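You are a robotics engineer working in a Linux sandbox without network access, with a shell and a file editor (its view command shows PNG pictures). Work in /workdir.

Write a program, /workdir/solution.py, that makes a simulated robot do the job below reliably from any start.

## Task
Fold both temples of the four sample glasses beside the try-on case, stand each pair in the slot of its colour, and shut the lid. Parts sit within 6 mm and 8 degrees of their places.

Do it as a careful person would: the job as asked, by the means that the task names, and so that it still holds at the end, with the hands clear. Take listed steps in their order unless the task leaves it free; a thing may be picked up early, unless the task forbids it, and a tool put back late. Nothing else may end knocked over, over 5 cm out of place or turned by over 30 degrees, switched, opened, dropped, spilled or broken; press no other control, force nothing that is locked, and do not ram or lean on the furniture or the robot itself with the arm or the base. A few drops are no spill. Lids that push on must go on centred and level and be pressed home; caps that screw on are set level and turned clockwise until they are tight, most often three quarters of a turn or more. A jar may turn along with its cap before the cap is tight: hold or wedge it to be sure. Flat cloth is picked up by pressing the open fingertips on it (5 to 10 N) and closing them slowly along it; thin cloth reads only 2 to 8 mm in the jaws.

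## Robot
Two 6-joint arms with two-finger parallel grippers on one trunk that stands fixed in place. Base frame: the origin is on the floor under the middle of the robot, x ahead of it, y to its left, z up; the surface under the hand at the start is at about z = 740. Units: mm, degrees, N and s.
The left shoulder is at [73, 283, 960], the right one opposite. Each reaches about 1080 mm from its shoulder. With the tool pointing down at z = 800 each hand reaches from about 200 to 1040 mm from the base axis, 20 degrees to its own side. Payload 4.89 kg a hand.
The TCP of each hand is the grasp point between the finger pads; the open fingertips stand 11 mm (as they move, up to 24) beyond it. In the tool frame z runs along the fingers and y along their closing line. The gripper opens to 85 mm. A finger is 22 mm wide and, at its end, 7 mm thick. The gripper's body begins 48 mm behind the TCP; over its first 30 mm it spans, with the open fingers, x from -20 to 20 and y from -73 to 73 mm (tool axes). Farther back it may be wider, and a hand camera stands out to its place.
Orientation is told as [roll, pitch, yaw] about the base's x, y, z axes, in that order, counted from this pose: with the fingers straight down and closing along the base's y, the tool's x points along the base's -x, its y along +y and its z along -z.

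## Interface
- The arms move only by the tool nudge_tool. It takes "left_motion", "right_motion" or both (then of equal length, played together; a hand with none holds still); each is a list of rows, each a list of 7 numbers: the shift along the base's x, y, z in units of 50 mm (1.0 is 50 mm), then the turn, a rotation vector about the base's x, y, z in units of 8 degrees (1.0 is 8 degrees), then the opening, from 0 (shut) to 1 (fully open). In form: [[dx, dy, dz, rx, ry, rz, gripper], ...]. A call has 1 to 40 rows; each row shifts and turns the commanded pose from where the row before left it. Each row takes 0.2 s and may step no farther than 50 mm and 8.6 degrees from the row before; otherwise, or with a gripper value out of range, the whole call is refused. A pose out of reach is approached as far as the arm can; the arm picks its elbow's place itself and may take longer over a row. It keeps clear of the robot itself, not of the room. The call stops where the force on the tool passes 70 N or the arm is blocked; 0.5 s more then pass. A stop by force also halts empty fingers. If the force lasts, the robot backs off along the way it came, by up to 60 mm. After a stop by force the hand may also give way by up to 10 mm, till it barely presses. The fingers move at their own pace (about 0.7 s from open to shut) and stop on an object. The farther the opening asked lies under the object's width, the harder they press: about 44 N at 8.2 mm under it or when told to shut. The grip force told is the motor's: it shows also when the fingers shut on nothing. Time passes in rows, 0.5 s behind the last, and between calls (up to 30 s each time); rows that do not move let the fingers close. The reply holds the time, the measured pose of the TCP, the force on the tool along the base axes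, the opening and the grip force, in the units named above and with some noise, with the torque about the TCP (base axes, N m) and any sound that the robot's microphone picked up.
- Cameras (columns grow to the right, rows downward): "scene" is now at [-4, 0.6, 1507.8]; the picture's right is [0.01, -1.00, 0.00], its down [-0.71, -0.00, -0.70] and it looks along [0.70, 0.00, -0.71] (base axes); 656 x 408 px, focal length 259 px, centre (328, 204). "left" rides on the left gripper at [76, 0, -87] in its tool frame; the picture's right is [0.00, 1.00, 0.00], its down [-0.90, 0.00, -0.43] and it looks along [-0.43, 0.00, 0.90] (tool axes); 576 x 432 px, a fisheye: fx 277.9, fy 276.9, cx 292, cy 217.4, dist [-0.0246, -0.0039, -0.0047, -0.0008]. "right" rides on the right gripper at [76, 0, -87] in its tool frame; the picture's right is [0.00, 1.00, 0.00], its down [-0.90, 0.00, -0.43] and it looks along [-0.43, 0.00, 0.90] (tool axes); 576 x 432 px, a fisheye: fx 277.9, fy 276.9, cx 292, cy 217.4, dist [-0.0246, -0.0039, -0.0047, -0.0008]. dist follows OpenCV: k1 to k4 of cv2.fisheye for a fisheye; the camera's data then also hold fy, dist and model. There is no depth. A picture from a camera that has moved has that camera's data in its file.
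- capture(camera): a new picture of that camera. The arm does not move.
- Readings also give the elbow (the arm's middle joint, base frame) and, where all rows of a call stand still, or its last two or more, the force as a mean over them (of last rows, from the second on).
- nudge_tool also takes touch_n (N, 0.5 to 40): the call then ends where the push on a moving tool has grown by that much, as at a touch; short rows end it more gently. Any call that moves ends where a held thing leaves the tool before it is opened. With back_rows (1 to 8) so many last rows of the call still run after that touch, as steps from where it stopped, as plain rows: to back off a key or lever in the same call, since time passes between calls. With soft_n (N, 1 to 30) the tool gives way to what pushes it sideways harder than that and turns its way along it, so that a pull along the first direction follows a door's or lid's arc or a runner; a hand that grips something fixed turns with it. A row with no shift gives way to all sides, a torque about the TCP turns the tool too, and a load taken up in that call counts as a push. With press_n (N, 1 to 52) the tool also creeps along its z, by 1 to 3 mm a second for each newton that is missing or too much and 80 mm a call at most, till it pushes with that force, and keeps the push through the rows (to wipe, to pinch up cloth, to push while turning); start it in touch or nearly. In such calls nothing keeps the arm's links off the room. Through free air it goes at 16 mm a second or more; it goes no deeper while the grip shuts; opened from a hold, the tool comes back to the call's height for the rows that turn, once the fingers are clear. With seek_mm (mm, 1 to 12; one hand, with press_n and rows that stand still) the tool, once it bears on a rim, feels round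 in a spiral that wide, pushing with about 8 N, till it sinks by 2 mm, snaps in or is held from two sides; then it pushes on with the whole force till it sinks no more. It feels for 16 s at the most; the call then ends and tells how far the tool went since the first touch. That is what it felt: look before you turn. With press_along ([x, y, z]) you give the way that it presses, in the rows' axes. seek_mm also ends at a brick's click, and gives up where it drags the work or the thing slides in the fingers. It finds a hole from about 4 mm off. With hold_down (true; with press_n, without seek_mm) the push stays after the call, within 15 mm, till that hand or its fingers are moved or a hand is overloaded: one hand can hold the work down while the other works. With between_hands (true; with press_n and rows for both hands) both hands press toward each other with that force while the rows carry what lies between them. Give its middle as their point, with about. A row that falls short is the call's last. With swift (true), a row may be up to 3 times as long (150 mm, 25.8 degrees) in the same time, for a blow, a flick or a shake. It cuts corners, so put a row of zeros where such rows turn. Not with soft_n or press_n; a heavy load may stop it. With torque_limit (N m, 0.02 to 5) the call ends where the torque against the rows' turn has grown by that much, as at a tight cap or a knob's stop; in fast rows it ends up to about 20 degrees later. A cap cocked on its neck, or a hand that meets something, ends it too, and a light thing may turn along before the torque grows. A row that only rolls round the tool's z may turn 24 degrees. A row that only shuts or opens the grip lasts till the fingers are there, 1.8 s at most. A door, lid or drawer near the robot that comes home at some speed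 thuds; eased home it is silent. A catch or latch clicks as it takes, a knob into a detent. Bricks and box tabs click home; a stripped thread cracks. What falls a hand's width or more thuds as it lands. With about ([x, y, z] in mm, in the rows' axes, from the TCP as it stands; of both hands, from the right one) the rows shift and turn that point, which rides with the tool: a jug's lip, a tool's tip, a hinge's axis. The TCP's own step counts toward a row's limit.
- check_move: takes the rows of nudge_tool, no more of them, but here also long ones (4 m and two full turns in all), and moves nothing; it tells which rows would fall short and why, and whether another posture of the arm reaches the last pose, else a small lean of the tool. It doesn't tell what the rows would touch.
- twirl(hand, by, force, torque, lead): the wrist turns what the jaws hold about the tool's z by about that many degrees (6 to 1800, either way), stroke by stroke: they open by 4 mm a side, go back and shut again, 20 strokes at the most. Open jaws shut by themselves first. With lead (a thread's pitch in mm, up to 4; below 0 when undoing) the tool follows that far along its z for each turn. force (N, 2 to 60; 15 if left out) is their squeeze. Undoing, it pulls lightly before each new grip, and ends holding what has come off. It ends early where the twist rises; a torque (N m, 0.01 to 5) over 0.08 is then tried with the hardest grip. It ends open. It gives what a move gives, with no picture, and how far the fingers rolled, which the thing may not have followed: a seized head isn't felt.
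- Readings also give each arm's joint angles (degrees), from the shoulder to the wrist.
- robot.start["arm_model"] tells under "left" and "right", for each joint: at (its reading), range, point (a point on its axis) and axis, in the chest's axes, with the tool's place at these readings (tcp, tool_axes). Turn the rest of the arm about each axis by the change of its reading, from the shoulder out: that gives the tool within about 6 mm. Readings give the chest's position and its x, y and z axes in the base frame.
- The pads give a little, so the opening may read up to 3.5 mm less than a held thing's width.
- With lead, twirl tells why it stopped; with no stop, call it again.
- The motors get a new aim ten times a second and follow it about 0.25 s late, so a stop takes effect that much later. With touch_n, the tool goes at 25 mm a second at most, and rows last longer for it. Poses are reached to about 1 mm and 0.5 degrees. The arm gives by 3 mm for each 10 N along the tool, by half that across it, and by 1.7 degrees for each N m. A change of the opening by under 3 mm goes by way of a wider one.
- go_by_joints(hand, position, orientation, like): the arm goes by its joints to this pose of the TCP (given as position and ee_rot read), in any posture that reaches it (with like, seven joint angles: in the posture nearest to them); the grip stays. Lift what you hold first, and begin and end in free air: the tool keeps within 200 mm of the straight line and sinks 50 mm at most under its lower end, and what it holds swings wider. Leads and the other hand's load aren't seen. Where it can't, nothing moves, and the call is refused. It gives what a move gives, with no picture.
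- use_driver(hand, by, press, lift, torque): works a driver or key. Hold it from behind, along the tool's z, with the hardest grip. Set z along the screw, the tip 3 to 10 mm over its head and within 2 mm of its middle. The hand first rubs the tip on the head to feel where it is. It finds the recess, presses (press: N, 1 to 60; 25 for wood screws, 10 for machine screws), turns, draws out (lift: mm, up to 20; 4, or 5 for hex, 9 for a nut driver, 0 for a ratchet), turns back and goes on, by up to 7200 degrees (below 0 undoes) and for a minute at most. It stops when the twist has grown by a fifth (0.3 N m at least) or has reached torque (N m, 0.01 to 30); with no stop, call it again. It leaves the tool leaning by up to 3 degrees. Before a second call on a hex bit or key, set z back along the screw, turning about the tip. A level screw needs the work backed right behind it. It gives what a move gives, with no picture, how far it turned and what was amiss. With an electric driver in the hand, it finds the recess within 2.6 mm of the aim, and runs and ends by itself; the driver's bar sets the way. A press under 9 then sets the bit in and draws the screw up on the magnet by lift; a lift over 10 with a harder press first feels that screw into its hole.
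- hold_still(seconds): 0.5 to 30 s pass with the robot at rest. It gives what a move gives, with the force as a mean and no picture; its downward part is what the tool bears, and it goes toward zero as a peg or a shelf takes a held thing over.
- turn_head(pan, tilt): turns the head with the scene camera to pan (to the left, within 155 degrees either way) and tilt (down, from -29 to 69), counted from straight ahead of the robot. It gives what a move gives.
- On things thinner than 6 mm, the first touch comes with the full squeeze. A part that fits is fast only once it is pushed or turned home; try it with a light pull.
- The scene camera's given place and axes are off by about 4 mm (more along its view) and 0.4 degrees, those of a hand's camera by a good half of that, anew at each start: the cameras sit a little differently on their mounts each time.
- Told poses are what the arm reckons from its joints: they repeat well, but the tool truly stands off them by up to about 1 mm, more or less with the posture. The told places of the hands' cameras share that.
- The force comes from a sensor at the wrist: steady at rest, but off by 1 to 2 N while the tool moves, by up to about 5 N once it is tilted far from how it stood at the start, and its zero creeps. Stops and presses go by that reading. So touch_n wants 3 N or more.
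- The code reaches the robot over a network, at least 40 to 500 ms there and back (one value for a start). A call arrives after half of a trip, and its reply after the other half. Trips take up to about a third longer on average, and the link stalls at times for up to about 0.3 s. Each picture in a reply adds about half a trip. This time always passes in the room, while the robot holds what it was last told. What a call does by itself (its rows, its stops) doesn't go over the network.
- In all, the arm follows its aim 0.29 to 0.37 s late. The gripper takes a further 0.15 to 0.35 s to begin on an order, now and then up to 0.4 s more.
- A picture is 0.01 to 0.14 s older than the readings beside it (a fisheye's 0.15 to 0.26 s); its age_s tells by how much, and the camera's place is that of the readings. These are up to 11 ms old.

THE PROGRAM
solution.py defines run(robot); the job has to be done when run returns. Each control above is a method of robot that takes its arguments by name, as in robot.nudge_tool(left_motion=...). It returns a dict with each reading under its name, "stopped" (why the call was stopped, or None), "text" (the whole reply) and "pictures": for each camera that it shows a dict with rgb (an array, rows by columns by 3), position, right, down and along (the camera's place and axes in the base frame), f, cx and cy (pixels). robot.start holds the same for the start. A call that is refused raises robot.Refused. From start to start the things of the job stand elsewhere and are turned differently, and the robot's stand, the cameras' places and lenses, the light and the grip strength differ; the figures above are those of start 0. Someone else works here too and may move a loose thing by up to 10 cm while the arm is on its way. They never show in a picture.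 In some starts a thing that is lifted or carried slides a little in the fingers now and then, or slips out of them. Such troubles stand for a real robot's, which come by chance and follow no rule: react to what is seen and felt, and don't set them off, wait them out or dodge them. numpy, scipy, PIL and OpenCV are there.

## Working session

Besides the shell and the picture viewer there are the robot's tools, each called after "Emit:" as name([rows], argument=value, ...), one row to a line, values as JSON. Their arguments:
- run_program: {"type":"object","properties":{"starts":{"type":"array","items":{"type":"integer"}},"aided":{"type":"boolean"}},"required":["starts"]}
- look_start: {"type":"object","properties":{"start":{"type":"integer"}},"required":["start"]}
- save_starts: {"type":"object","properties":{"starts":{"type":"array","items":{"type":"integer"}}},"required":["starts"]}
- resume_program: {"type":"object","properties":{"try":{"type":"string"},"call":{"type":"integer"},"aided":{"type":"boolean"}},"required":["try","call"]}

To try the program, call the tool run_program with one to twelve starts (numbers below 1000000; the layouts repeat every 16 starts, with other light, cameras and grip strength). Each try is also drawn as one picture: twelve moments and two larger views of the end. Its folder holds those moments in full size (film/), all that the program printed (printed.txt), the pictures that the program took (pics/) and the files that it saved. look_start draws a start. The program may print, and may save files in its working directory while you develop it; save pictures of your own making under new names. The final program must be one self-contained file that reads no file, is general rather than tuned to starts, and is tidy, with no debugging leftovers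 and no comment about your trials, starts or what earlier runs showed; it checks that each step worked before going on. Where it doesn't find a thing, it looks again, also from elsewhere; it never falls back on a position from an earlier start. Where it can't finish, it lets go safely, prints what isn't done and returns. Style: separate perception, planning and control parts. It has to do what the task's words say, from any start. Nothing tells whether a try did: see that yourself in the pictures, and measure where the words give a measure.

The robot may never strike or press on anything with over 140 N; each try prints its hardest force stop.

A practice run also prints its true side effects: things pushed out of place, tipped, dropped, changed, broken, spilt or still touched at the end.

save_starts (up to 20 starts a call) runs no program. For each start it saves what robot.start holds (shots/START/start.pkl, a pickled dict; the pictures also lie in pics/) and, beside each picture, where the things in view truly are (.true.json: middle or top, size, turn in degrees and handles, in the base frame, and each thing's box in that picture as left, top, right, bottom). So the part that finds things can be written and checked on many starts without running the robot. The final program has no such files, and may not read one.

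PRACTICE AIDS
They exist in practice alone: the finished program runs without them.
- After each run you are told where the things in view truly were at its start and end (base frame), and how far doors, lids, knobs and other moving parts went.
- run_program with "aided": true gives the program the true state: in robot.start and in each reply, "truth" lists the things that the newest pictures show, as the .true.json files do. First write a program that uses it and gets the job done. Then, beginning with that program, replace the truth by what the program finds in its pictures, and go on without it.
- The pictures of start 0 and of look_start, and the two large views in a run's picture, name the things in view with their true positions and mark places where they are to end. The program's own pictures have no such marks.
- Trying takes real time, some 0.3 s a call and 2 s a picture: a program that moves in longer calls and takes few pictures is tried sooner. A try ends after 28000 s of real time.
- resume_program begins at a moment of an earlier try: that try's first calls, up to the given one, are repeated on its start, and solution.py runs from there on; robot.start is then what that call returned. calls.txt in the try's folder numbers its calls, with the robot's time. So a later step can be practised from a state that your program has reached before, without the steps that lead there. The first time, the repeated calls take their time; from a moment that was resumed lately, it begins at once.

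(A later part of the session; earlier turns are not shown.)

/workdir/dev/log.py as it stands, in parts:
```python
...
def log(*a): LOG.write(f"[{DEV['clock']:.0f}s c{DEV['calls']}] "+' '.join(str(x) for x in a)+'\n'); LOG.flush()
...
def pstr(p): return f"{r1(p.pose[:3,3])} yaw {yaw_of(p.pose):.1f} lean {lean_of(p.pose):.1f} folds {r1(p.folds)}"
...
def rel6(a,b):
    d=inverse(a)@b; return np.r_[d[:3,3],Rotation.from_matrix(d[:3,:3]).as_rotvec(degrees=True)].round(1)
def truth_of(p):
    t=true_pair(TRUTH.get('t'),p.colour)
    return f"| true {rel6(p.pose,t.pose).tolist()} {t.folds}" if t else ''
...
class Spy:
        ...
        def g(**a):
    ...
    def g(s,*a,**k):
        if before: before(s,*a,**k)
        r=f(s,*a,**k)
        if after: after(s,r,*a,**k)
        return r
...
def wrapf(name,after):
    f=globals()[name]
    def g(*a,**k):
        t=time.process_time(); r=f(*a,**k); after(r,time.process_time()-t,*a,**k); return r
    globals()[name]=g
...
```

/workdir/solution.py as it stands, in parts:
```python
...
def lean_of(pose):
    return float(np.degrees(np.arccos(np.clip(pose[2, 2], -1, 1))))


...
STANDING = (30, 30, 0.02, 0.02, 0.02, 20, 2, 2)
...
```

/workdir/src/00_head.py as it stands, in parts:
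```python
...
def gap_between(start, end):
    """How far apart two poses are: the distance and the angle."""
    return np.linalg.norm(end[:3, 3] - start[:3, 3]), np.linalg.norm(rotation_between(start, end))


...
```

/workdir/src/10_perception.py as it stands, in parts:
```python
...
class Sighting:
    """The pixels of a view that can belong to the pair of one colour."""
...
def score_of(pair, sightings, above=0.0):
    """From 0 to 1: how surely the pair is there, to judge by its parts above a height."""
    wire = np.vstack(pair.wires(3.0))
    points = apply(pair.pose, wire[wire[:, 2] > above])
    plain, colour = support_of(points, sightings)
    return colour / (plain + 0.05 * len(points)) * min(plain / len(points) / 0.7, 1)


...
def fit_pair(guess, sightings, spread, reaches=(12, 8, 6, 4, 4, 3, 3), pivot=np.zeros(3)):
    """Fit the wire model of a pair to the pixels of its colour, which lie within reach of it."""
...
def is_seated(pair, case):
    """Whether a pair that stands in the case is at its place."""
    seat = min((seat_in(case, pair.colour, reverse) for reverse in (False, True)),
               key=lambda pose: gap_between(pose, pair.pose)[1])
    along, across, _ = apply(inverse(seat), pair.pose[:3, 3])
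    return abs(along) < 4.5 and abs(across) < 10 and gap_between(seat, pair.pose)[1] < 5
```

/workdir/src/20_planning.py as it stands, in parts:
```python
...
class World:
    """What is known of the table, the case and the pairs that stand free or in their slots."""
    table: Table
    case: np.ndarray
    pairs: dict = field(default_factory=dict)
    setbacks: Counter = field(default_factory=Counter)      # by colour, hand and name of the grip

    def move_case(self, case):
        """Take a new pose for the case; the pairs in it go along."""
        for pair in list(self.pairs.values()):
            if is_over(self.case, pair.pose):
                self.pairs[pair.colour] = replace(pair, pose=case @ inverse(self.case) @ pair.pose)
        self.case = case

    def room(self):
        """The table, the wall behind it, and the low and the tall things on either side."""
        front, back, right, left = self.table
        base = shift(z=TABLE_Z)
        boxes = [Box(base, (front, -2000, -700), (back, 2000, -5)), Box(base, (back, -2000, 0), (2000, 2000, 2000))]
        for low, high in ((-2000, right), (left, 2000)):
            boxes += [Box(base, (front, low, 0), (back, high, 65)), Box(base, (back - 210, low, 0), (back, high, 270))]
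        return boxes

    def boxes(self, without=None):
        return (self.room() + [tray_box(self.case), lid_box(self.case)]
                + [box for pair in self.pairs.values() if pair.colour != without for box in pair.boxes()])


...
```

```bash
cd /workdir && cat src/30_control.py src/40_job.py
```

```text
# ======================================================================================
# Control
# ======================================================================================

ROW_SHIFT, ROW_TURN, ROWS_PER_CALL = 50.0, 8.0, 40

# Paces, as the longest shift and turn of one row.
FREE, LADEN, NEAR, SLOW, CREEP = (40.0, 8.0), (18.0, 5.0), (8.0, 3.0), (1.5, 1.0), (0.5, 1.0)


class Trouble(Exception):
    """A step didn't work out."""


class Arms:
    """Moves the hands along poses, works the grippers and takes the pictures."""

    def __init__(self, robot):
        self.robot, self.readings = robot, robot.start
        self.asked_opening = dict.fromkeys(HANDS, FULL_OPENING)
        self.calibrations = dict.fromkeys((*HANDS, "scene"), Calibration())

    def tool(self, hand):
        roll, pitch, yaw = self.readings[f"{hand}_ee_rot"]
        return shift(*self.readings[f"{hand}_position"]) @ turn(z=yaw) @ turn(y=pitch) @ turn(x=roll) @ TOOL_DOWN

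    def opening(self, hand):
        return self.readings[f"{hand}_opening"]

    def send(self, hand, poses, pace, **options):
        """Go through the poses; gives the reason if the hand was stopped on the way."""
        rows, here = [], self.tool(hand)
        for pose in poses:
            count = max(1, int(np.ceil(max(np.divide(gap_between(here, pose), pace)))))
            step = np.r_[(pose - here)[:3, 3] / ROW_SHIFT, rotation_between(here, pose) / ROW_TURN] / count
            rows += [[*step.tolist(), self.asked_opening[hand] / FULL_OPENING]] * count
            here = pose
        for first in range(0, len(rows), ROWS_PER_CALL):
            try:
                self.readings = self.robot.nudge_tool(**{f"{hand}_motion": rows[first:first + ROWS_PER_CALL]},
                                                      **options)
            except self.robot.Refused as refusal:
                raise Trouble(f"a move of the {hand} hand was refused: {refusal}") from refusal
            if self.readings["stopped"]:
                return self.readings["stopped"]
        return None

    def move(self, hand, poses, pace):
        """Go through the poses, coming to rest at each."""
        stopped = self.send(hand, [pose for pose in poses for _ in range(2)], pace)
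        if stopped or not is_near(self.tool(hand), poses[-1], 6, 4):
            raise Trouble(f"the {hand} hand didn't arrive: {stopped or 'it fell short'}")

    def feel(self, hand, poses, pace, force):
        """Go through the poses till the hand meets this force; tells whether it did."""
        return bool(self.send(hand, poses, pace, touch_n=force))

    def set_fingers(self, hand, opening):
        if opening != self.asked_opening[hand]:
            self.asked_opening[hand] = opening
            self.send(hand, [self.tool(hand)] * 2, NEAR)

    def capture(self, camera):
        picture = self.robot.capture(camera=camera)["pictures"][camera]
        if camera in HANDS:
            return dict(picture, position=apply(self.tool(camera), CAMERA_IN_TOOL))
        return picture

    def look(self, camera):
        return View(self.capture(camera), self.calibrations[camera])


# ======================================================================================
# The job
# ======================================================================================

ROUNDS, TROUBLES_IN_A_ROW = 24, 6
SEATING_SHIFT = 4.2             # toward its temples, which brings a front near the middle of its slot
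THINNEST_HOLD = 1.0


class Job:
    def __init__(self, robot):
        self.arms = Arms(robot)
        self.world = None
        self.stored = set()
        self.lid_is_shut = False
        self.holder = None              # the hand that holds a pair
        self.held = None                # that pair, in the frame of its tool

    def run(self):
        """Look, take the next step, and look again; after a trouble, put down what is held first."""
        troubles = 0
        for _ in range(ROUNDS):
            try:
                self.let_go()
                self.survey()
                if self.stored == set(COLOURS):
                    self.shut_lid()
                    break
                self.handle_next_pair()
                troubles = 0
            except Trouble as trouble:
                print(f"Trouble: {trouble}.")
                troubles += 1
                if troubles == TROUBLES_IN_A_ROW:
                    break
        self.finish()

    def finish(self):
        """Get the hands clear and tell what isn't done."""
        for step in (self.let_go, self.park_hands) if self.world else ():
            try:
                step()
            except Trouble as trouble:
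                print(f"Trouble: {trouble}.")
        undone = [f"the {colour} pair isn't in its slot" for colour in COLOURS if colour not in self.stored]
        undone += [] if self.lid_is_shut else ["the lid isn't shut"]
        print(f"Not done: {'; '.join(undone)}." if undone else "All four pairs are stored and the lid is shut.")

    # ---- Looking

    def find_case(self):
        """Search the table from the head; if the case doesn't show, also with the hands out of the way."""
        case = search_case(self.arms.look("scene"))
        if case is None:
            for hand in HANDS:
                self.arms.move(hand, [PARKED[hand]], FREE)
            found = (search_case(self.arms.look(camera)) for camera in ("scene", *HANDS))
            case = next((pose for pose in found if pose is not None), None)
        if case is None:
            raise Trouble("the case isn't to be seen")
        return case

    def first_views(self):
        """Look the table over from far and near, calibrate the hands' cameras and measure the table."""
        arms, case, views = self.arms, self.find_case(), []
        for hand in HANDS:
            pictures = [arms.robot.start["pictures"][hand]]
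            for pose in survey_poses(case, hand)[::-1]:
                arms.move(hand, [pose], FREE)
                pictures.append(arms.capture(hand))
            offset = camera_offset(pictures, arms.tool(hand), arms.opening(hand)) or Calibration.offset
            gains = colour_gains([View(picture) for picture in pictures[1:]], case)
            arms.calibrations[hand] = Calibration(offset, gains)
            views.append([View(picture, arms.calibrations[hand]) for picture in pictures[1:]])
        far, near = map(list, zip(*views))
        self.world = World(measure_table(near + far, case), case)
        return near, far

    def views_from_above(self, far):
        self.bring_hands({hand: survey_poses(self.world.case, hand)[far] for hand in HANDS}, FULL_OPENING)
        return [self.arms.look(hand) for hand in HANDS]

    def views_from_the_sides(self):
        """Look across the slots with one hand after the other."""
        views = []
        for hand in HANDS:
            self.park_hands()
            if self.watch_slot(hand, 36.0 * OUTWARD[hand]):
                views.append(self.arms.look(hand))
        if not views:
            raise Trouble("no hand can look into the case")
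        return views

    def survey(self):
        """Locate the case and the pairs, looking from farther out and into the case for missing ones."""
        near, far = (self.views_from_above(far=False), []) if self.world else self.first_views()
        self.update_case(near)
        missing = self.update_pairs(set(COLOURS) - self.stored, near + far)
        if missing and not far:
            missing = self.update_pairs(missing, near + self.views_from_above(far=True))
        if missing or self.stored == set(COLOURS):
            self.inspect_slots(missing | self.stored, self.views_from_the_sides())

    def update_case(self, views):
        case = locate_case(self.world.case, views)
        if case is None:
            raise Trouble("the case isn't to be seen")
        self.world.move_case(case)

    def update_pairs(self, colours, views):
        """Locate these pairs on the table; gives those that weren't found."""
        pairs, missing = self.world.pairs, set()
        for colour in colours:
            found = locate_on_table(pairs.get(colour, Pair(colour, on_table(0, 0, 0))), views, self.world.case)
            if found:
                pairs[colour] = found
            else:
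                missing.add(colour)
        return missing

    def inspect_slots(self, colours, views):
        """Look for these pairs in the case; those that stand at their places count as stored."""
        world = self.world
        for colour in colours:
            if colour in self.stored:
                guesses = [world.pairs[colour]]
            else:
                guesses = [Pair(colour, seat_in(world.case, slot, reverse), (FOLDED, FOLDED_OVER))
                           for slot in COLOURS for reverse in (False, True)]
            found = locate_in_case(guesses, views, world.case)
            if found and colour in self.stored and is_seated(found, world.case):
                continue
            self.stored.discard(colour)
            if found:
                world.pairs[colour] = found
            world.lost = world.lost - {colour} if found else world.lost | {colour}

    def held_pair(self):
        return replace(self.held, pose=self.arms.tool(self.holder) @ self.held.pose)

    def measure_held(self, views):
        """Measure how the held pair lies in the fingers and how far it is folded."""
        pads = apply(inverse(self.held.pose), (0, 0, FINGERTIP - 6))
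        pair = measure_pair(self.held_pair(), views, self.world.case, HELD, pads)
        if not pair:
            raise Trouble(f"the {self.held.colour} pair doesn't lie in the fingers as it should")
        self.held = replace(pair, pose=inverse(self.arms.tool(self.holder)) @ pair.pose)

    # ---- Moving

    def limb(self, hand):
        return Limb(hand, self.arms.opening(hand), self.held if hand == self.holder else None)

    def obstacles(self, hand):
        other = OTHER[hand]
        return Obstacles(self.world.boxes(without=self.held.colour if self.held else None),
                         self.limb(other), self.arms.tool(other))

    def try_travel(self, hand, goal, opening=None):
        """Take a hand to a pose if there is a clear route; an empty one can set its fingers too."""
        if opening is not None and opening < self.arms.opening(hand):
            self.arms.set_fingers(hand, opening)
        if not is_near(self.arms.tool(hand), goal, 2, 1.5):
            route = find_route(self.limb(hand), self.arms.tool(hand), goal, self.obstacles(hand))
            if not route:
                return False
            self.arms.move(hand, route, LADEN if hand == self.holder else FREE)
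        if opening is not None:
            self.arms.set_fingers(hand, opening)
        return True

    def travel(self, hand, goal, opening=None):
        if not self.try_travel(hand, goal, opening):
            raise Trouble(f"there is no clear way for the {hand} hand")

    def bring_hands(self, goals, opening):
        """Take both empty hands to their goals; one that finds its way blocked lets the other go first."""
        for hand in HANDS:
            if not self.try_travel(hand, goals[hand], opening):
                self.try_travel(OTHER[hand], PARKED[OTHER[hand]])
                self.travel(hand, PARKED[hand])
                for each in HANDS:
                    self.travel(each, goals[each], opening)
                return

    def park_hands(self):
        self.bring_hands(PARKED, 0.0)

    def watch_slot(self, hand, y):
        """Bring a hand to where its camera looks across the slots; tells whether there was room."""
        obstacles, limb = self.obstacles(hand), self.limb(hand)
        poses = (pose for pose in side_views(self.world.case, y, hand)
                 if obstacles.clearance(limb, [pose, raised(pose, 40)]).min() > TRAVEL_MARGIN)
        return any(self.try_travel(hand, pose) for pose in poses)

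    def carry_to(self, pose):
        """Bring the held pair to a pose."""
        self.travel(self.holder, pose @ inverse(self.held.pose))
        self.check_hold()

    def check_hold(self):
        if self.arms.opening(self.holder) < THINNEST_HOLD:
            raise Trouble(f"the {self.held.colour} pair isn't in the fingers")

    def release(self):
        """Open the fingers a little and draw them up."""
        hand, pair = self.holder, self.held_pair()
        self.world.pairs[pair.colour] = pair
        self.holder = self.held = None
        self.arms.set_fingers(hand, RELEASE_OPENING)
        self.arms.move(hand, [raised(self.arms.tool(hand), 45)], NEAR)

    def set_down(self):
        """Stand the held pair on the table under it."""
        place = raised(stood_under(self.held_pair().pose), -2)
        self.arms.feel(self.holder, [place @ inverse(self.held.pose)], NEAR, 3.0)
        self.release()

    def let_go(self):
        """Stand a pair that is still held on the table, and open the fingers."""
        if not self.holder:
            return
        self.try_travel(OTHER[self.holder], PARKED[OTHER[self.holder]])
        if self.arms.opening(self.holder) < THINNEST_HOLD:
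            return self.release()
        for place in resting_places(self.world, self.held_pair()):
            if self.try_travel(self.holder, raised(place, LIFT_HEIGHT) @ inverse(self.held.pose)):
                break
        return self.set_down()

    # ---- The pairs

    def handle_next_pair(self):
        """Store the nearest pair that can be stored, or else fetch one out of a tight place."""
        world = self.world
        waiting = sorted((pair for colour, pair in world.pairs.items() if colour not in self.stored | world.lost),
                         key=lambda pair: (not is_over(world.case, pair.pose), pair.pose[0, 3]))
        for planner, pair in itertools.product((plan_storing, plan_shifting), waiting):
            plan = planner(world, pair)
            if plan:
                break
        else:
            raise Trouble("no pair that is left can be taken" if waiting else "a pair isn't to be found")
        try:
            self.travel(OTHER[plan.hand], PARKED[OTHER[plan.hand]], 0.0)
            self.pick(pair, plan.hand, plan.grip)
            self.carry_to(plan.station)
            if plan.push:
                self.fold(plan)
                self.store(plan.grip)
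            else:
                self.set_down()
        except Trouble:
            world.setbacks[pair.colour, plan.hand, plan.grip.name] += 1
            raise

    def pick(self, pair, hand, grip):
        """Look at a pair from close by, take it and lift it."""
        arms, world = self.arms, self.world
        self.travel(hand, raised(pair.pose @ grip.tool, APPROACH_HEIGHT), GRIP_OPENING)
        if is_over(world.case, pair.pose):
            self.update_case([arms.look(hand)])
            seen = world.pairs[pair.colour]
        else:
            seen = measure_pair(pair, [arms.look(hand)], world.case, STANDING)
        if not seen or not is_near(pair.pose, seen.pose, 10, 6):
            raise Trouble(f"the {pair.colour} pair is no longer where it was")
        tool = seen.pose @ grip.tool
        arms.move(hand, [raised(tool, 40)], NEAR)
        if arms.feel(hand, [tool], NEAR, 5.0) and arms.tool(hand)[2, 3] > tool[2, 3] + 2:
            arms.move(hand, [raised(tool, APPROACH_HEIGHT)], NEAR)
            raise Trouble(f"the fingers met something over the {pair.colour} pair")
        arms.set_fingers(hand, 0.0)
        self.holder, self.held = hand, replace(seen, pose=inverse(grip.tool))
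        if abs(arms.opening(hand) - grip.width) > 2.2:
            self.release()
            raise Trouble(f"the fingers missed the {pair.colour} pair")
        arms.move(hand, [raised(tool, LIFT_HEIGHT)], NEAR)
        self.check_hold()

    def fold(self, plan):
        """Push the temples home with the other hand, the one far from the grip first."""
        pusher, push = OTHER[self.holder], plan.push
        far = -int(np.sign(plan.grip.tool[0, 3]))
        for enough in (83.5, 83.5, 83.5, 83.5, 82.0, 82.0):
            self.travel(pusher, plan.station @ push.lookout())
            self.measure_held([self.arms.look(hand) for hand in HANDS])
            if min(self.held.folds) > enough:
                self.travel(pusher, PARKED[pusher])
                return
            if not is_near(self.held_pair().pose, plan.station, 3, 2):
                self.carry_to(plan.station)
            inner = max(SIDES, key=lambda side: self.held.fold_of(side) + 2 * (side == far))
            if self.held.fold_of(inner) < 85 and self.held.fold_of(-inner) < 30:
                self.push_temple(pusher, push, inner, FOLDED)
            else:
                self.push_temple(pusher, push, -inner, FOLDED_OVER)
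        raise Trouble(f"the temples of the {self.held.colour} pair don't fold")

    def push_temple(self, pusher, push, side, home):
        arms, pose = self.arms, self.held_pair().pose
        stroke = pose @ np.array(push.stroke(side, min(self.held.fold_of(side), home - 4), home - 4))
        self.travel(pusher, stroke[0])
        if not arms.feel(pusher, stroke[1:], NEAR, 5.0):
            arms.feel(pusher, [pose @ push.against(side, home, gap=-2.0)], CREEP, 3.0)
            self.held = self.held.folded(side, home)
            arms.move(pusher, list(pose @ np.array(push.retreat(side))), NEAR)
        else:
            arms.move(pusher, [arms.tool(pusher) @ shift(z=-PUSH_RISE)], NEAR)
        self.check_hold()

    def store(self, grip):
        """Lower the folded pair into its slot, watched from the side by the other hand."""
        arms, hand, watcher, colour = self.arms, self.holder, OTHER[self.holder], self.held.colour
        folds = self.held.folds
        self.carry_to(raised(grip.seat(self.world.case, colour), SLOT_APPROACH_HEIGHT))
        if not self.watch_slot(watcher, SLOT_Y[colour]):
            raise Trouble(f"the {watcher} hand can't look into the case")
        for _ in range(3):
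            expected, view = self.world.case, arms.look(hand)
            self.update_case([view])
            if not is_near(expected, self.world.case, 12, 5):
                raise Trouble("the case is no longer where it was")
            self.measure_held([view, arms.look(watcher)])
            self.held = replace(self.held, folds=folds)
            if self.lower_into(grip.seat(self.world.case, colour)):
                break
        else:
            raise Trouble(f"the {colour} pair doesn't go into its slot")
        self.release()
        self.stored.add(colour)
        self.inspect_slots([colour], [arms.look(watcher)])
        if colour not in self.stored:
            raise Trouble(f"the {colour} pair doesn't stand at its place")

    def lower_into(self, seat):
        """Lower the held pair till it touches; tells whether that was on the floor of the slot."""
        over, entered, seated = (pose @ inverse(self.held.pose) for pose in (
            raised(seat, SLOT_APPROACH_HEIGHT), raised(seat, 12), raised(seat @ shift(y=SEATING_SHIFT), -3)))
        self.arms.move(self.holder, [raised(over, -15)], NEAR)
        if not self.arms.feel(self.holder, [entered], NEAR, 4.0):
            self.arms.feel(self.holder, [seated], SLOW, 3.0)
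        self.check_hold()
        if self.held_pair().pose[2, 3] < seat[2, 3] + 6:
            return True
        self.arms.move(self.holder, [over], NEAR)
        return False

    # ---- The lid

    def shut_lid(self):
        """Draw the lid over, and feel that it lies flat."""
        arms, case = self.arms, self.world.case
        plan = plan_lid(self.world)
        if not plan:
            raise Trouble("no hand reaches behind the lid")
        hand, stroke = plan
        self.park_hands()
        self.travel(hand, stroke[0])
        arms.feel(hand, stroke[1:], NEAR, 12.0)
        top = fingertips_at(apply(case, (-50, 0, CASE_HEIGHT + LID_THICKNESS)), yaw_of(case), 0)
        arms.move(hand, [raised(arms.tool(hand), 30), raised(top, 160)], LADEN)
        if slots_seen(arms.look(hand), case) >= 3:
            raise Trouble("the lid is still open")
        arms.move(hand, [raised(top, 25)], LADEN)
        touched = arms.feel(hand, [raised(top, -6)], SLOW, 8.0)
        self.lid_is_shut = touched and arms.tool(hand)[2, 3] < top[2, 3] + 4
        arms.move(hand, [raised(top, 200)], LADEN)


def run(robot):
    Job(robot).run()
```

```bash
cd /workdir && cat dev/log.py dev/sum.sh dev/an.py plantest.py build.sh
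```

```text
# ---------------- development logging ----------------
import pickle, time, traceback, functools
LOG=open('log.txt','w'); TRUTH={}; DEV={'n':0,'clock':0,'calls':0}
def log(*a): LOG.write(f"[{DEV['clock']:.0f}s c{DEV['calls']}] "+' '.join(str(x) for x in a)+'\n'); LOG.flush()
def r1(x): return np.round(np.asarray(x,float),1).tolist()
def pstr(p): return f"{r1(p.pose[:3,3])} yaw {yaw_of(p.pose):.1f} lean {lean_of(p.pose):.1f} folds {r1(p.folds)}"
def true_pair(T,colour):
    t={x['name'].split()[1]:x for x in T or [] if x['name'].startswith(colour) and 'temple' in x['name']}
    if not t: return None
    k=list(t)[0]; z=np.array(t[k]['axis'],float)*(1 if k=='right' else -1); z/=np.linalg.norm(z)
    G=[x for x in T if x['name']=='sample glasses']
    if not G: return None
    g=min(G,key=lambda x:abs(np.linalg.norm(np.array(x['centre'])-t[k]['pivot'])-68.7))
    if abs(np.linalg.norm(np.array(g['centre'])-t[k]['pivot'])-68.7)>3: return None
    x=(np.array(t['right']['pivot'],float)-t['left']['pivot']) if len(t)==2 else turn(z=g['yaw'])[:3,0]
    x=x-z*(x@z); x/=np.linalg.norm(x); P=np.eye(4); P[:3,:3]=np.c_[x,np.cross(z,x),z]; P[:3,3]=np.array(g['centre'])-18.3*z
    return Pair(colour,P,tuple(t[s]['now'] if s in t else 0 for s in('left','right')))
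def rel6(a,b):
    d=inverse(a)@b; return np.r_[d[:3,3],Rotation.from_matrix(d[:3,:3]).as_rotvec(degrees=True)].round(1)
def truth_of(p):
    t=true_pair(TRUTH.get('t'),p.colour)
    return f"| true {rel6(p.pose,t.pose).tolist()} {t.folds}" if t else ''
def case_truth(c):
    G=[t for t in TRUTH.get('t') or [] if t['name']=='try-on case']
    return f"| true d {r1((np.array(G[0]['centre'])-c[:3,3])@c[:3,:2])} dyaw {wrap(G[0]['yaw']+90-yaw_of(c)):.1f}" if G else ''
def true_case():
    G=[t for t in TRUTH.get('t') or [] if t['name']=='try-on case']
    return on_table(*G[0]['centre'][:2],G[0]['yaw']+90) if G else None
SEEN={}
def watch(job,T):
    if not T: return
    now={c:t.pose for c in COLOURS for t in [true_pair(T,c)] if t}
    if true_case() is not None: now['case']=true_case()
    for c,P in now.items():
        if job.held and job.held.colour==c: SEEN.pop(c,None); continue
        if c in SEEN and np.any(np.greater(gap_between(SEEN[c],P),(3,3))): log('MOVED',c,r1(SEEN[c][:3,3]),round(yaw_of(SEEN[c])),'->',r1(P[:3,3]),round(yaw_of(P)),'lean',round(lean_of(P)))
        SEEN[c]=P
class Spy:
    def __init__(s,r): s.r=r; s.start=r.start; s.Refused=r.Refused; TRUTH['t']=r.start.get('truth'); watch(type('J',(),{'held':None}),TRUTH['t'])
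    def __getattr__(s,k):
        f=getattr(s.r,k)
        def g(**a):
            r=f(**a); DEV['calls']+=1; DEV['clock']=r.get('clock',DEV['clock'])
            if r.get('truth') is not None: TRUTH['t']=r['truth']
            if k=='capture':
                job=DEV['job']; watch(job,r.get('truth'))
                pickle.dump(dict(picture=r['pictures'][a['camera']],camera=a['camera'],truth=r.get('truth'),readings={k:v for k,v in job.arms.readings.items() if k not in('pictures','text','truth')},
                    cal=(job.arms.calibrations[a['camera']].offset,job.arms.calibrations[a['camera']].gains),case=job.world.case if job.world else None,holder=job.holder,
                    held=(job.held.colour,job.held_pair().pose,job.held.folds) if job.held else None,pairs={c:(p.pose,p.folds) for c,p in job.world.pairs.items()} if job.world else {}),open(f"cap{DEV['calls']:03d}.pkl",'wb'))
            elif k=='nudge_tool':
                h='left' if 'left_motion' in a else 'right'
                heard=r['text'].split('heard')[1][:60].strip() if 'heard' in r['text'] else ''
                st=r['stopped'] or ''; st='TOUCH '+st[11:18] if 'as was asked' in st else st[:200]
                if st or heard: log('   .',h,r[h+'_position'],'F',r[h+'_wrist_force'],'o',r[h+'_opening'],st,heard)
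                job=DEV['job']
                if job.holder and abs(r[job.holder+'_opening']-job.arms.opening(job.holder))>0.5: log('   OPENING',job.holder,job.arms.opening(job.holder),'->',r[job.holder+'_opening'],r[job.holder+'_grasp_force'],pstr(job.held_pair()),'rows',len(a[h+'_motion']),h)
            return r
        return g
def hook(cls,name,after=None,before=None):
    f=getattr(cls,name)
    def g(s,*a,**k):
        if before: before(s,*a,**k)
        r=f(s,*a,**k)
        if after: after(s,r,*a,**k)
        return r
    setattr(cls,name,g)
def wrapf(name,after):
    f=globals()[name]
    def g(*a,**k):
        t=time.process_time(); r=f(*a,**k); after(r,time.process_time()-t,*a,**k); return r
    globals()[name]=g
hook(Job,'__init__',lambda s,r,*a:DEV.update(job=s))
hook(Job,'first_survey',lambda s,r:log('table',r1(s.world.table),{h:(r1(c.offset),np.round(c.gains,2).tolist()) for h,c in s.arms.calibrations.items() if h!='scene'}))
hook(Job,'update_case',lambda s,r,*a:log('case',r1(s.world.case[:2,3]),round(yaw_of(s.world.case),1),case_truth(s.world.case)))
hook(Job,'measure_held',lambda s,r,*a:log('held',pstr(s.held_pair()),truth_of(s.held_pair())))
hook(Job,'pick',lambda s,r,*a:(SEEN.pop(s.held.colour,None),log('picked, opening',s.arms.opening(s.holder))))
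hook(Job,'store',lambda s,r,*a:log('STORED',[(c,rel6(true_case(),t.pose).tolist()) for c in [s.last] for t in [true_pair(TRUTH.get('t'),c)] if t and true_case() is not None]))
hook(Job,'release',before=lambda s,*a:(setattr(s,'last',s.held.colour),log('release',pstr(s.held_pair()))))
wrapf('locate_pair',lambda r,t,g,V,c:(r is None or len(V)!=2 or gap_between(g.pose,r.pose)[0]>4) and log('locate',g.colour,r and pstr(r),r and r1(100*np.array(match_of(r,[Sighting(v,g.colour,c) for v in V]))),r and truth_of(r),f'{t:.1f}s'))
for n in('plan_storing','plan_shifting'):
    wrapf(n,lambda p,t,w,pair,n=n:log(n,pair.colour,p and f"{p.hand} grip {r1(p.grip.tool[:3,3])} st {r1(p.station[:3,3])} yaw {yaw_of(p.station):.0f} push {p.push and p.push.heading} cost {p.cost:.0f}",f'{t:.1f}s'))
_print=print
def print(*a): _print(*a); log('PRINT',*a)
_run=run
def run(robot):
    try: _run(Spy(robot))
    except Exception: log(traceback.format_exc()); _print(traceback.format_exc()[-600:])
    j=DEV['job']; log('END',j.stored,j.lid_is_shut,f'cpu {time.process_time():.0f}')
#!/bin/bash
# one compact summary per run
for d in /workdir/runs/$1_start*; do echo "== $(basename $d): $(grep -h STORED $d/log.txt | sed -E "s/.*STORED //; s/, 4.7, -?0.0, -?0.0,/,/; s/[]()'[]//g" | tr '\n' ';')"; grep -h -E 'PRINT|MOVED|OPENING|END|Error|thud|Trouble' $d/log.txt | cut -c1-${2:-170}; done
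import sys,glob,pickle,time,json,os
sys.path.insert(0,'/workdir')
src=''.join(open(f).read() for f in sorted(glob.glob('/workdir/src/[012]*.py')))
exec(compile(src,'src','exec'))
def save(f,im): cv2.imwrite(f,np.ascontiguousarray(np.clip(im,0,255).astype(np.uint8)[:,:,::-1]))
def tool_of(r,h): return shift(*r[h+'_position'])@turn(z=r[h+'_ee_rot'][2])@turn(y=r[h+'_ee_rot'][1])@turn(x=r[h+'_ee_rot'][0])@TOOL_DOWN
def load(f):
    d=pickle.load(open(f,'rb')); d['view']=View(d['picture'],Calibration(*d['cal'])); d['n']=os.path.basename(f)[3:-4]; return d
def caps(run): return [load(f) for f in sorted(glob.glob(f'/workdir/runs/{run}/cap*.pkl'))]
def true_pair(T,colour):
    t={x['name'].split()[1]:x for x in T or [] if x['name'].startswith(colour) and 'temple' in x['name']}
    if not t: return None
    k=list(t)[0]; z=np.array(t[k]['axis'],float)*(1 if k=='right' else -1); z/=np.linalg.norm(z)
    G=[x for x in T if x['name']=='sample glasses']
    if not G: return None
    g=min(G,key=lambda x:abs(np.linalg.norm(np.array(x['centre'])-t[k]['pivot'])-68.7))
    if abs(np.linalg.norm(np.array(g['centre'])-t[k]['pivot'])-68.7)>3: return None
    x=(np.array(t['right']['pivot'],float)-t['left']['pivot']) if len(t)==2 else turn(z=g['yaw'])[:3,0]
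    x=x-z*(x@z); x/=np.linalg.norm(x); P=np.eye(4); P[:3,:3]=np.c_[x,np.cross(z,x),z]; P[:3,3]=np.array(g['centre'])-18.3*z
    return Pair(colour,P,tuple(t[s]['now'] if s in t else 0 for s in('left','right')))
def rel6(a,b):
    d=inverse(a)@b; return np.r_[d[:3,3],Rotation.from_matrix(d[:3,:3]).as_rotvec(degrees=True)].round(1)
def overlay(v,pairs,col=((0,255,0),(255,0,255))):
    im=np.clip(v.rgb,0,255).astype(np.uint8).copy()
    for p,c in zip(pairs,col):
        if p is not None:
            for u in v.project(p.points(4)).round().astype(int): cv2.circle(im,tuple(map(int,u)),0,c)
    return im
def recal(run):
    """captures, lazily, with fresh calibration"""
    F=sorted(glob.glob(f'/workdir/runs/{run}/cap*.pkl')); first=[pickle.load(open(f,'rb')) for f in F[:4]]; off={}
    def fix(d): return dict(d['picture'],position=apply(tool_of(d['readings'],d['camera']),CAMERA_IN_TOOL)) if d['camera'] in HANDS else d['picture']
    for h in HANDS:
        D=[d for d in first if d['camera']==h]; off[h]=camera_offset([fix(d) for d in D],tool_of(D[-1]['readings'],h),D[-1]['readings'][h+'_opening']) or (0,0,0)
    for f in F:
        d=pickle.load(open(f,'rb')); d['n']=os.path.basename(f)[3:-4]; d['view']=View(fix(d),Calibration(off.get(d['camera'],(0,0,0)),d['cal'][1])); yield d
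def true_case(T):
    G=[t for t in T or [] if t['name']=='try-on case']
    return on_table(*G[0]['centre'][:2],G[0]['yaw']+90) if G else None
import sys,glob,pickle,time,json
src=''.join(open(f).read() for f in sorted(glob.glob('src/[012]*.py')))
exec(compile(src,'src','exec'))
def world_of(s):
    st=pickle.load(open(f'shots/{s}/start.pkl','rb')); T=json.load(open(f'shots/{s}/pics/000_scene.true.json'))['things']
    c=[t for t in T if t['name']=='try-on case'][0]; case=on_table(*c['centre'][:2],c['yaw']+90)
    sv=View(st['pictures']['scene']); sv=View(st['pictures']['scene'],Calibration((0,0,0),colour_gains([sv],case)))
    t=measure_table([sv],case); front=round((t.front+15)/50)*50
    table=Table(front-5,front+555,max(t.right,case[1,3]-420),min(t.left,case[1,3]+440))
    G=[t for t in T if t['name']=='sample glasses']
    pairs={col:Pair(col,on_table(*g['centre'][:2],g['yaw'])) for col,g in zip(('red','yellow','teal','purple'),G)}
    return World(table,case,pairs)
def describe(c,p): return f"{c:6} {p.hand:5} grip{p.grip.tool[:3,3].round()} h{yaw_of(p.grip.tool@TOOL_DOWN):4.0f} st {p.station[:3,3].round()} yaw {yaw_of(p.station):5.0f} push {p.push.heading if p.push else 0:4.0f} cost {p.cost:5.0f}"
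def play(w,verbose=True):
    todo=list(COLOURS); shifts=0
    while todo and shifts<6:
        t0=time.time(); plan=None
        order=sorted(todo,key=lambda c:w.pairs[c].pose[0,3])
        for f in (plan_storing,plan_shifting):
          for c in order:
            plan=f(w,w.pairs[c])
            if plan: break
          if plan: break
        if not plan: print('   NO PLAN',todo); return
        pair=w.pairs[c]; G=plan.grip.tool; h=plan.hand
        r=find_route(carrying(h,pair,plan.grip),raised(pair.pose@G,LIFT_HEIGHT),plan.station@G,obstacles_for(h,w,c))
        if verbose or not plan.push: print('  ',describe(c,plan),f'{time.time()-t0:.1f}s carry top',int(max((q@inverse(G))[2,3] for q in r)-740))
        if plan.push:
            w.pairs[c]=Pair(c,plan.grip.seat(w.case,c),(89,85)); todo.remove(c)
        else: w.pairs[c]=replace(pair,pose=raised(plan.station,-LIFT_HEIGHT)); shifts+=1
if __name__=='__main__':
  for s in map(int,sys.argv[1:]):
    w=world_of(s); print(s,np.array(w.table),w.case[:2,3],round(yaw_of(w.case))); play(w)
#!/bin/bash
cd /workdir; cat src/*.py > solution.py
[ "$1" = dev ] && cat dev/log.py >> solution.py
[ -n "$2" ] && cat "$2" >> solution.py
python3 -m py_compile solution.py && wc -l solution.py
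```

```bash
cd /workdir && python3 - <<'E'
import re
p='src/20_planning.py'; s=open(p).read()
s=s.replace('''    pairs: dict = field(default_factory=dict)
    setbacks''','''    pairs: dict = field(default_factory=dict)
    lost: set = field(default_factory=set)                  # colours that weren't found at the last look
    setbacks''')
open(p,'w').write(s)
p='src/40_job.py'; s=open(p).read()
s=s.replace('''            if found:
                pairs[colour] = found
            else:
                missing.add(colour)
''','''            if found:
                pairs[colour] = found
                self.world.lost.discard(colour)
            else:
                missing.add(colour)
''')
s=s.replace('''            if found:
                world.pairs[colour] = found
            world.lost = world.lost - {colour} if found else world.lost | {colour}
''','''            if found:
                world.pairs[colour] = found
                world.lost.discard(colour)
            else:
                world.lost.add(colour)
''')
open(p,'w').write(s)
p='dev/log.py'; s=open(p).read()
s=s.replace("def pstr(p):","def lean_of(p): return float(np.degrees(np.arccos(np.clip(p[2,2],-1,1))))\ndef pstr(p):")
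s=s.replace("'first_survey'","'first_views'")
s=re.sub(r"wrapf\('locate_pair'.*\n", '''wrapf('locate_on_table',lambda r,t,g,V,c:(r is None or gap_between(g.pose,r.pose)[0]>4) and log('locate',g.colour,r and pstr(r),r and round(score_of(r,[Sighting(v,g.colour,c) for v in V]),2),r and truth_of(r),f'{t:.1f}s'))
wrapf('measure_pair',lambda r,t,g,V,c,sp,*a:(r is None or sp is STANDING) and log('measure',g.colour,r and pstr(r),r and round(score_of(r,[Sighting(v,g.colour,c) for v in V]),2),r and truth_of(r),f'{t:.1f}s'))
def in_case_log(r,t,G,V,c):
    S=[Sighting(v,G[0].colour,c) for v in V]
    log('incase',G[0].colour,len(G),len(V),r and rel6(c,r.pose).tolist(),round(score_of(r or fit_pair(G[0],S,SEATED,CLOSE_REACHES),S,24),2),r and is_seated(r,c),r and truth_of(r),f'{t:.1f}s')
wrapf('locate_in_case',in_case_log)
''', s)
open(p,'w').write(s)
E
./build.sh dev
```

```text
1677 solution.py
```

Emit:
run_program(starts=[0,1,3,4], aided=true)

```text
start 0: the program ran to its end; ended at 580 s after 222 calls; force stops 0; side effects: none; picture: runs/014_start0/film.png
truly, at the start (base frame, mm): try-on case middle [791.0, 64.0, 753.0], turned -79.0 degrees; sample glasses middle [876.0, -120.0, 758.0], turned 166.0 degrees; sample glasses middle [686.0, 278.0, 758.0], turned 19.0 degrees; sample glasses middle [655.0, -142.0, 758.0], turned 142.0 degrees; sample glasses middle [888.0, 237.0, 758.0], turned 7.0 degrees; yellow left temple middle [597.0, 322.0, 747.0], turned to 0.0 degrees (shut 0.0, open 89.0); yellow right temple middle [729.0, 369.0, 747.0], turned to 0.0 degrees (shut 0.0, open 89.0); thumb nut middle [627.0, 485.0, 747.0], turned -90.0 degrees; teal right temple middle [555.0, -155.0, 747.0], turned to 0.0 degrees (shut 0.0, open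 89.0); teal left temple middle [665.0, -242.0, 747.0], turned to 0.0 degrees (shut 0.0, open 89.0); purple left temple middle [810.0, 300.0, 747.0], turned to 0.0 degrees (shut 0.0, open 89.0); telescope bridge middle [664.0, 565.0, 753.0], turned -90.0 degrees; eye shade middle [797.0, 500.0, 747.0], turned -90.0 degrees; edging block middle [613.0, -400.0, 756.0], turned -90.0 degrees; edging block middle [658.0, -400.0, 756.0], turned -90.0 degrees; red right temple middle [790.0, -172.0, 747.0], turned to 0.0 degrees (shut 0.0, open 89.0)
truly, at the end (base frame, mm): try-on case middle [791.0, 64.0, 753.0], turned -79.0 degrees; edging block middle [613.0, -400.0, 756.0], turned -90.0 degrees; tinted blank middle [628.0, -477.0, 764.0], turned -55.0 degrees; thumb nut middle [627.0, 485.0, 747.0], turned -90.0 degrees; edging block middle [658.0, -400.0, 756.0], turned -90.0 degrees; edging block middle [703.0, -400.0, 756.0], turned -90.0 degrees; tinted blank middle [713.0, -477.0, 764.0], turned -115.0 degrees; job ticket middle [745.0, -412.0, 773.0], turned -90.0 degrees; telescope bridge middle [664.0, 565.0, 753.0], turned -90.0 degrees; blank board middle [723.0, -443.0, 750.0], turned -90.0 degrees; marker arm middle [649.0, 655.0, 750.0], turned -90.0 degrees; tinted blank middle [798.0, -477.0, 764.0], turned -30.0 degrees; job ticket middle [815.0, -412.0, 773.0], turned -90.0 degrees
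truly, parts that move: yellow left temple turns from 0 (shut) to 89 (open) degrees: 0 at the start, 0 to 89 on the way, 89 at the end; yellow right temple turns from 0 (shut) to 89 (open) degrees: 0 at the start, 0 to 85.2 on the way, 85.2 at the end; teal right temple turns from 0 (shut) to 89 (open) degrees: 0 at the start, 0 to 85.2 on the way, 85.2 at the end; teal left temple turns from 0 (shut) to 89 (open) degrees: 0 at the start, 0 to 89 on the way, 89 at the end; purple left temple turns from 0 (shut) to 89 (open) degrees: 0 at the start, 0 to 85.2 on the way, 85.2 at the end; red right temple turns from 0 (shut) to 89 (open) degrees: 0 at the start, 0 to 85.2 on the way, 85.2 at the end; try-on case lid turns from 0 (shut) to 112 (open) degrees: 112 at the start, -0 to 112 on the way, -0 at the end; purple right temple turns from 0 (shut) to 89 (open) degrees: 0 at the start, 0 to 89 on the way, 89 at the end
Trouble: the teal pair isn't in the fingers.
All four pairs are stored and the lid is shut.

start 1: the program ran to its end; ended at 633 s after 242 calls; force stops 0; side effects: none; picture: runs/014_start1/film.png
truly, at the start (base frame, mm): try-on case middle [680.0, 58.0, 753.0], turned -73.0 degrees; sample glasses middle [831.0, -146.0, 758.0], turned -155.0 degrees; sample glasses middle [591.0, 273.0, 758.0], turned -35.0 degrees; sample glasses middle [606.0, -160.0, 758.0], turned -163.0 degrees; sample glasses middle [862.0, 206.0, 758.0], turned 0.0 degrees; yellow right temple middle [689.0, 291.0, 747.0], turned to -0.0 degrees (shut 0.0, open 89.0); purple left temple middle [792.0, 278.0, 747.0], turned to 0.0 degrees (shut 0.0, open 89.0); try-on case lid middle [816.0, 99.0, 842.0], turned to 112.0 degrees (shut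 0.0, open 112.0); yellow left temple middle [574.0, 371.0, 747.0], turned to -0.0 degrees (shut 0.0, open 89.0); teal right temple middle [561.0, -250.0, 747.0], turned to 0.0 degrees (shut 0.0, open 89.0); purple right temple middle [932.0, 278.0, 747.0], turned to 0.0 degrees (shut 0.0, open 89.0); eye shade middle [747.0, 500.0, 747.0], turned -90.0 degrees; teal left temple middle [694.0, -208.0, 747.0], turned to 0.0 degrees (shut 0.0, open 89.0); thumb nut middle [577.0, 485.0, 747.0], turned -90.0 degrees; eyepiece middle [752.0, 575.0, 756.0], turned -90.0 degrees; telescope bridge middle [614.0, 565.0, 753.0], turned -90.0 degrees
truly, at the end (base frame, mm): try-on case middle [680.0, 58.0, 753.0], turned -73.0 degrees; edging block middle [563.0, -400.0, 756.0], turned -90.0 degrees; tinted blank middle [578.0, -477.0, 764.0], turned -55.0 degrees; thumb nut middle [577.0, 485.0, 747.0], turned -90.0 degrees; edging block middle [608.0, -400.0, 756.0], turned -90.0 degrees; edging block middle [653.0, -400.0, 756.0], turned -90.0 degrees; tinted blank middle [663.0, -477.0, 764.0], turned -115.0 degrees; job ticket middle [695.0, -412.0, 773.0], turned -90.0 degrees; blank board middle [673.0, -443.0, 750.0], turned -90.0 degrees; telescope bridge middle [614.0, 565.0, 753.0], turned -90.0 degrees; marker arm middle [599.0, 655.0, 750.0], turned -90.0 degrees; tinted blank middle [748.0, -477.0, 764.0], turned -30.0 degrees; job ticket middle [765.0, -412.0, 773.0], turned -90.0 degrees; eye shade middle [747.0, 500.0, 747.0], turned -90.0 degrees; eyepiece middle [752.0, 575.0, 756.0], turned -90.0 degrees; job ticket middle [800.0, -412.0, 773.0], turned -90.0 degrees
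truly, parts that move: yellow right temple turns from 0 (shut) to 89 (open) degrees: -0 at the start, -0 to 85.2 on the way, 85.1 at the end; purple left temple turns from 0 (shut) to 89 (open) degrees: 0 at the start, 0 to 85.2 on the way, 85.2 at the end; try-on case lid turns from 0 (shut) to 112 (open) degrees: 112 at the start, -0 to 112 on the way, -0 at the end; yellow left temple turns from 0 (shut) to 89 (open) degrees: -0 at the start, -0 to 89 on the way, 89 at the end; teal right temple turns from 0 (shut) to 89 (open) degrees: 0 at the start, 0 to 85.2 on the way, 85.2 at the end; purple right temple turns from 0 (shut) to 89 (open) degrees: 0 at the start, 0 to 89 on the way, 89 at the end; teal left temple turns from 0 (shut) to 89 (open) degrees: 0 at the start, 0 to 89 on the way, 89 at the end; red right temple turns from 0 (shut) to 89 (open) degrees: 0 at the start, 0 to 85.2 on the way, 85.2 at the end
Trouble: the purple pair isn't in the fingers.
All four pairs are stored and the lid is shut.

start 3: the program ran to its end; ended at 535 s after 209 calls; force stops 0; side effects: none; picture: runs/014_start3/film.png
truly, at the start (base frame, mm): try-on case middle [819.0, -22.0, 753.0], turned -110.0 degrees; sample glasses middle [892.0, -204.0, 758.0], turned 174.0 degrees; sample glasses middle [699.0, 168.0, 758.0], turned 22.0 degrees; sample glasses middle [718.0, -281.0, 758.0], turned 147.0 degrees; sample glasses middle [918.0, 167.0, 758.0], turned -5.0 degrees; teal right temple middle [620.0, -303.0, 747.0], turned to 0.0 degrees (shut 0.0, open 89.0); teal left temple middle [738.0, -379.0, 747.0], turned to 0.0 degrees (shut 0.0, open 89.0); edging block middle [663.0, -500.0, 756.0], turned -90.0 degrees; edging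 block middle [708.0, -500.0, 756.0], turned -90.0 degrees; red right temple middle [815.0, -268.0, 747.0], turned to 0.0 degrees (shut 0.0, open 89.0); edging block middle [753.0, -500.0, 756.0], turned -90.0 degrees; yellow left temple middle [607.0, 208.0, 747.0], turned to 0.0 degrees (shut 0.0, open 89.0); job ticket middle [795.0, -512.0, 773.0], turned -90.0 degrees; tinted blank middle [678.0, -577.0, 764.0], turned -55.0 degrees; blank board middle [773.0, -543.0, 750.0], turned -90.0 degrees; tinted blank middle [763.0, -577.0, 764.0], turned -115.0 degrees
truly, at the end (base frame, mm): try-on case middle [819.0, -22.0, 753.0], turned -110.0 degrees; sample glasses middle [845.0, 47.0, 763.0], turned 159.0 degrees; sample glasses middle [827.0, 4.0, 763.0], turned 161.0 degrees; sample glasses middle [810.0, -47.0, 763.0], turned -20.0 degrees; sample glasses middle [791.0, -92.0, 763.0], turned -20.0 degrees; edging block middle [663.0, -500.0, 756.0], turned -90.0 degrees; thumb nut middle [677.0, 385.0, 747.0], turned -90.0 degrees; tinted blank middle [678.0, -577.0, 764.0], turned -55.0 degrees; edging block middle [708.0, -500.0, 756.0], turned -90.0 degrees; marker arm middle [699.0, 555.0, 750.0], turned -90.0 degrees; telescope bridge middle [714.0, 465.0, 753.0], turned -90.0 degrees; edging block middle [753.0, -500.0, 756.0], turned -90.0 degrees; tinted blank middle [763.0, -577.0, 764.0], turned -115.0 degrees; job ticket middle [795.0, -512.0, 773.0], turned -90.0 degrees; blank board middle [773.0, -543.0, 750.0], turned -90.0 degrees
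truly, parts that move: teal right temple turns from 0 (shut) to 89 (open) degrees: 0 at the start, 0 to 89 on the way, 89 at the end; teal left temple turns from 0 (shut) to 89 (open) degrees: 0 at the start, 0 to 85.2 on the way, 85.2 at the end; red right temple turns from 0 (shut) to 89 (open) degrees: 0 at the start, 0 to 85.3 on the way, 85.2 at the end; yellow left temple turns from 0 (shut) to 89 (open) degrees: 0 at the start, 0 to 89 on the way, 89 at the end; purple left temple turns from 0 (shut) to 89 (open) degrees: 0 at the start, 0 to 85.2 on the way, 85.2 at the end; yellow right temple turns from 0 (shut) to 89 (open) degrees: 0 at the start, 0 to 85.2 on the way, 85.2 at the end; purple right temple turns from 0 (shut) to 89 (open) degrees: 0 at the start, 0 to 89 on the way, 89 at the end; try-on case lid turns from 0 (shut) to 112 (open) degrees: 112 at the start, -0 to 112 on the way, -0 at the end
All four pairs are stored and the lid is shut.

start 4: the program ran to its end; ended at 640 s after 244 calls; force stops 0; side effects: none; picture: runs/014_start4/film.png
truly, at the start (base frame, mm): try-on case middle [607.0, -76.0, 753.0], turned -88.0 degrees; sample glasses middle [840.0, -143.0, 758.0], turned 149.0 degrees; sample glasses middle [551.0, 120.0, 758.0], turned -16.0 degrees; sample glasses middle [597.0, -258.0, 758.0], turned 158.0 degrees; sample glasses middle [809.0, 12.0, 758.0], turned -50.0 degrees; yellow right temple middle [638.0, 169.0, 747.0], turned to 0.0 degrees (shut 0.0, open 89.0); teal left temple middle [635.0, -351.0, 747.0], turned to 0.0 degrees (shut 0.0, open 89.0); job ticket middle [715.0, -512.0, 773.0], turned -90.0 degrees; yellow left temple middle [503.0, 208.0, 747.0], turned to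 0.0 degrees (shut 0.0, open 89.0); job ticket middle [750.0, -512.0, 773.0], turned -90.0 degrees; job ticket middle [645.0, -512.0, 773.0], turned -90.0 degrees; try-on case lid middle [750.0, -72.0, 842.0], turned to 112.0 degrees (shut 0.0, open 112.0); red right temple middle [744.0, -169.0, 747.0], turned to 0.0 degrees (shut 0.0, open 89.0); red left temple middle [864.0, -240.0, 747.0], turned to 0.0 degrees (shut 0.0, open 89.0); edging block middle [603.0, -500.0, 756.0], turned -90.0 degrees; purple left temple middle [818.0, 112.0, 747.0], turned to -0.0 degrees (shut 0.0, open 89.0)
truly, at the end (base frame, mm): try-on case middle [607.0, -75.0, 753.0], turned -88.0 degrees; sample glasses middle [605.0, -6.0, 763.0], turned 2.0 degrees; sample glasses middle [606.0, -54.0, 763.0], turned 2.0 degrees; sample glasses middle [608.0, -102.0, 763.0], turned 1.0 degrees; sample glasses middle [608.0, -150.0, 763.0], turned 2.0 degrees; edging block middle [513.0, -500.0, 756.0], turned -90.0 degrees; thumb nut middle [527.0, 385.0, 747.0], turned -90.0 degrees; edging block middle [558.0, -500.0, 756.0], turned -90.0 degrees; tinted blank middle [528.0, -577.0, 764.0], turned -55.0 degrees; telescope bridge middle [564.0, 465.0, 753.0], turned -90.0 degrees; edging block middle [603.0, -500.0, 756.0], turned -90.0 degrees; marker arm middle [549.0, 555.0, 750.0], turned -90.0 degrees; job ticket middle [645.0, -512.0, 773.0], turned -90.0 degrees; tinted blank middle [613.0, -577.0, 764.0], turned -115.0 degrees; blank board middle [623.0, -543.0, 750.0], turned -90.0 degrees; eyepiece middle [702.0, 475.0, 756.0], turned -90.0 degrees
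truly, parts that move: yellow right temple turns from 0 (shut) to 89 (open) degrees: 0 at the start, 0 to 89 on the way, 89 at the end; teal left temple turns from 0 (shut) to 89 (open) degrees: 0 at the start, 0 to 85.2 on the way, 85.2 at the end; yellow left temple turns from 0 (shut) to 89 (open) degrees: 0 at the start, 0 to 85.3 on the way, 85.2 at the end; try-on case lid turns from 0 (shut) to 112 (open) degrees: 112 at the start, -0 to 112 on the way, -0 at the end; red right temple turns from 0 (shut) to 89 (open) degrees: 0 at the start, 0 to 89 on the way, 89 at the end; red left temple turns from 0 (shut) to 89 (open) degrees: 0 at the start, 0 to 85.2 on the way, 85.2 at the end; purple left temple turns from 0 (shut) to 89 (open) degrees: -0 at the start, -0 to 89 on the way, 89 at the end; purple right temple turns from 0 (shut) to 89 (open) degrees: -0 at the start, -0 to 85.2 on the way, 85.2 at the end
All four pairs are stored and the lid is shut.
```

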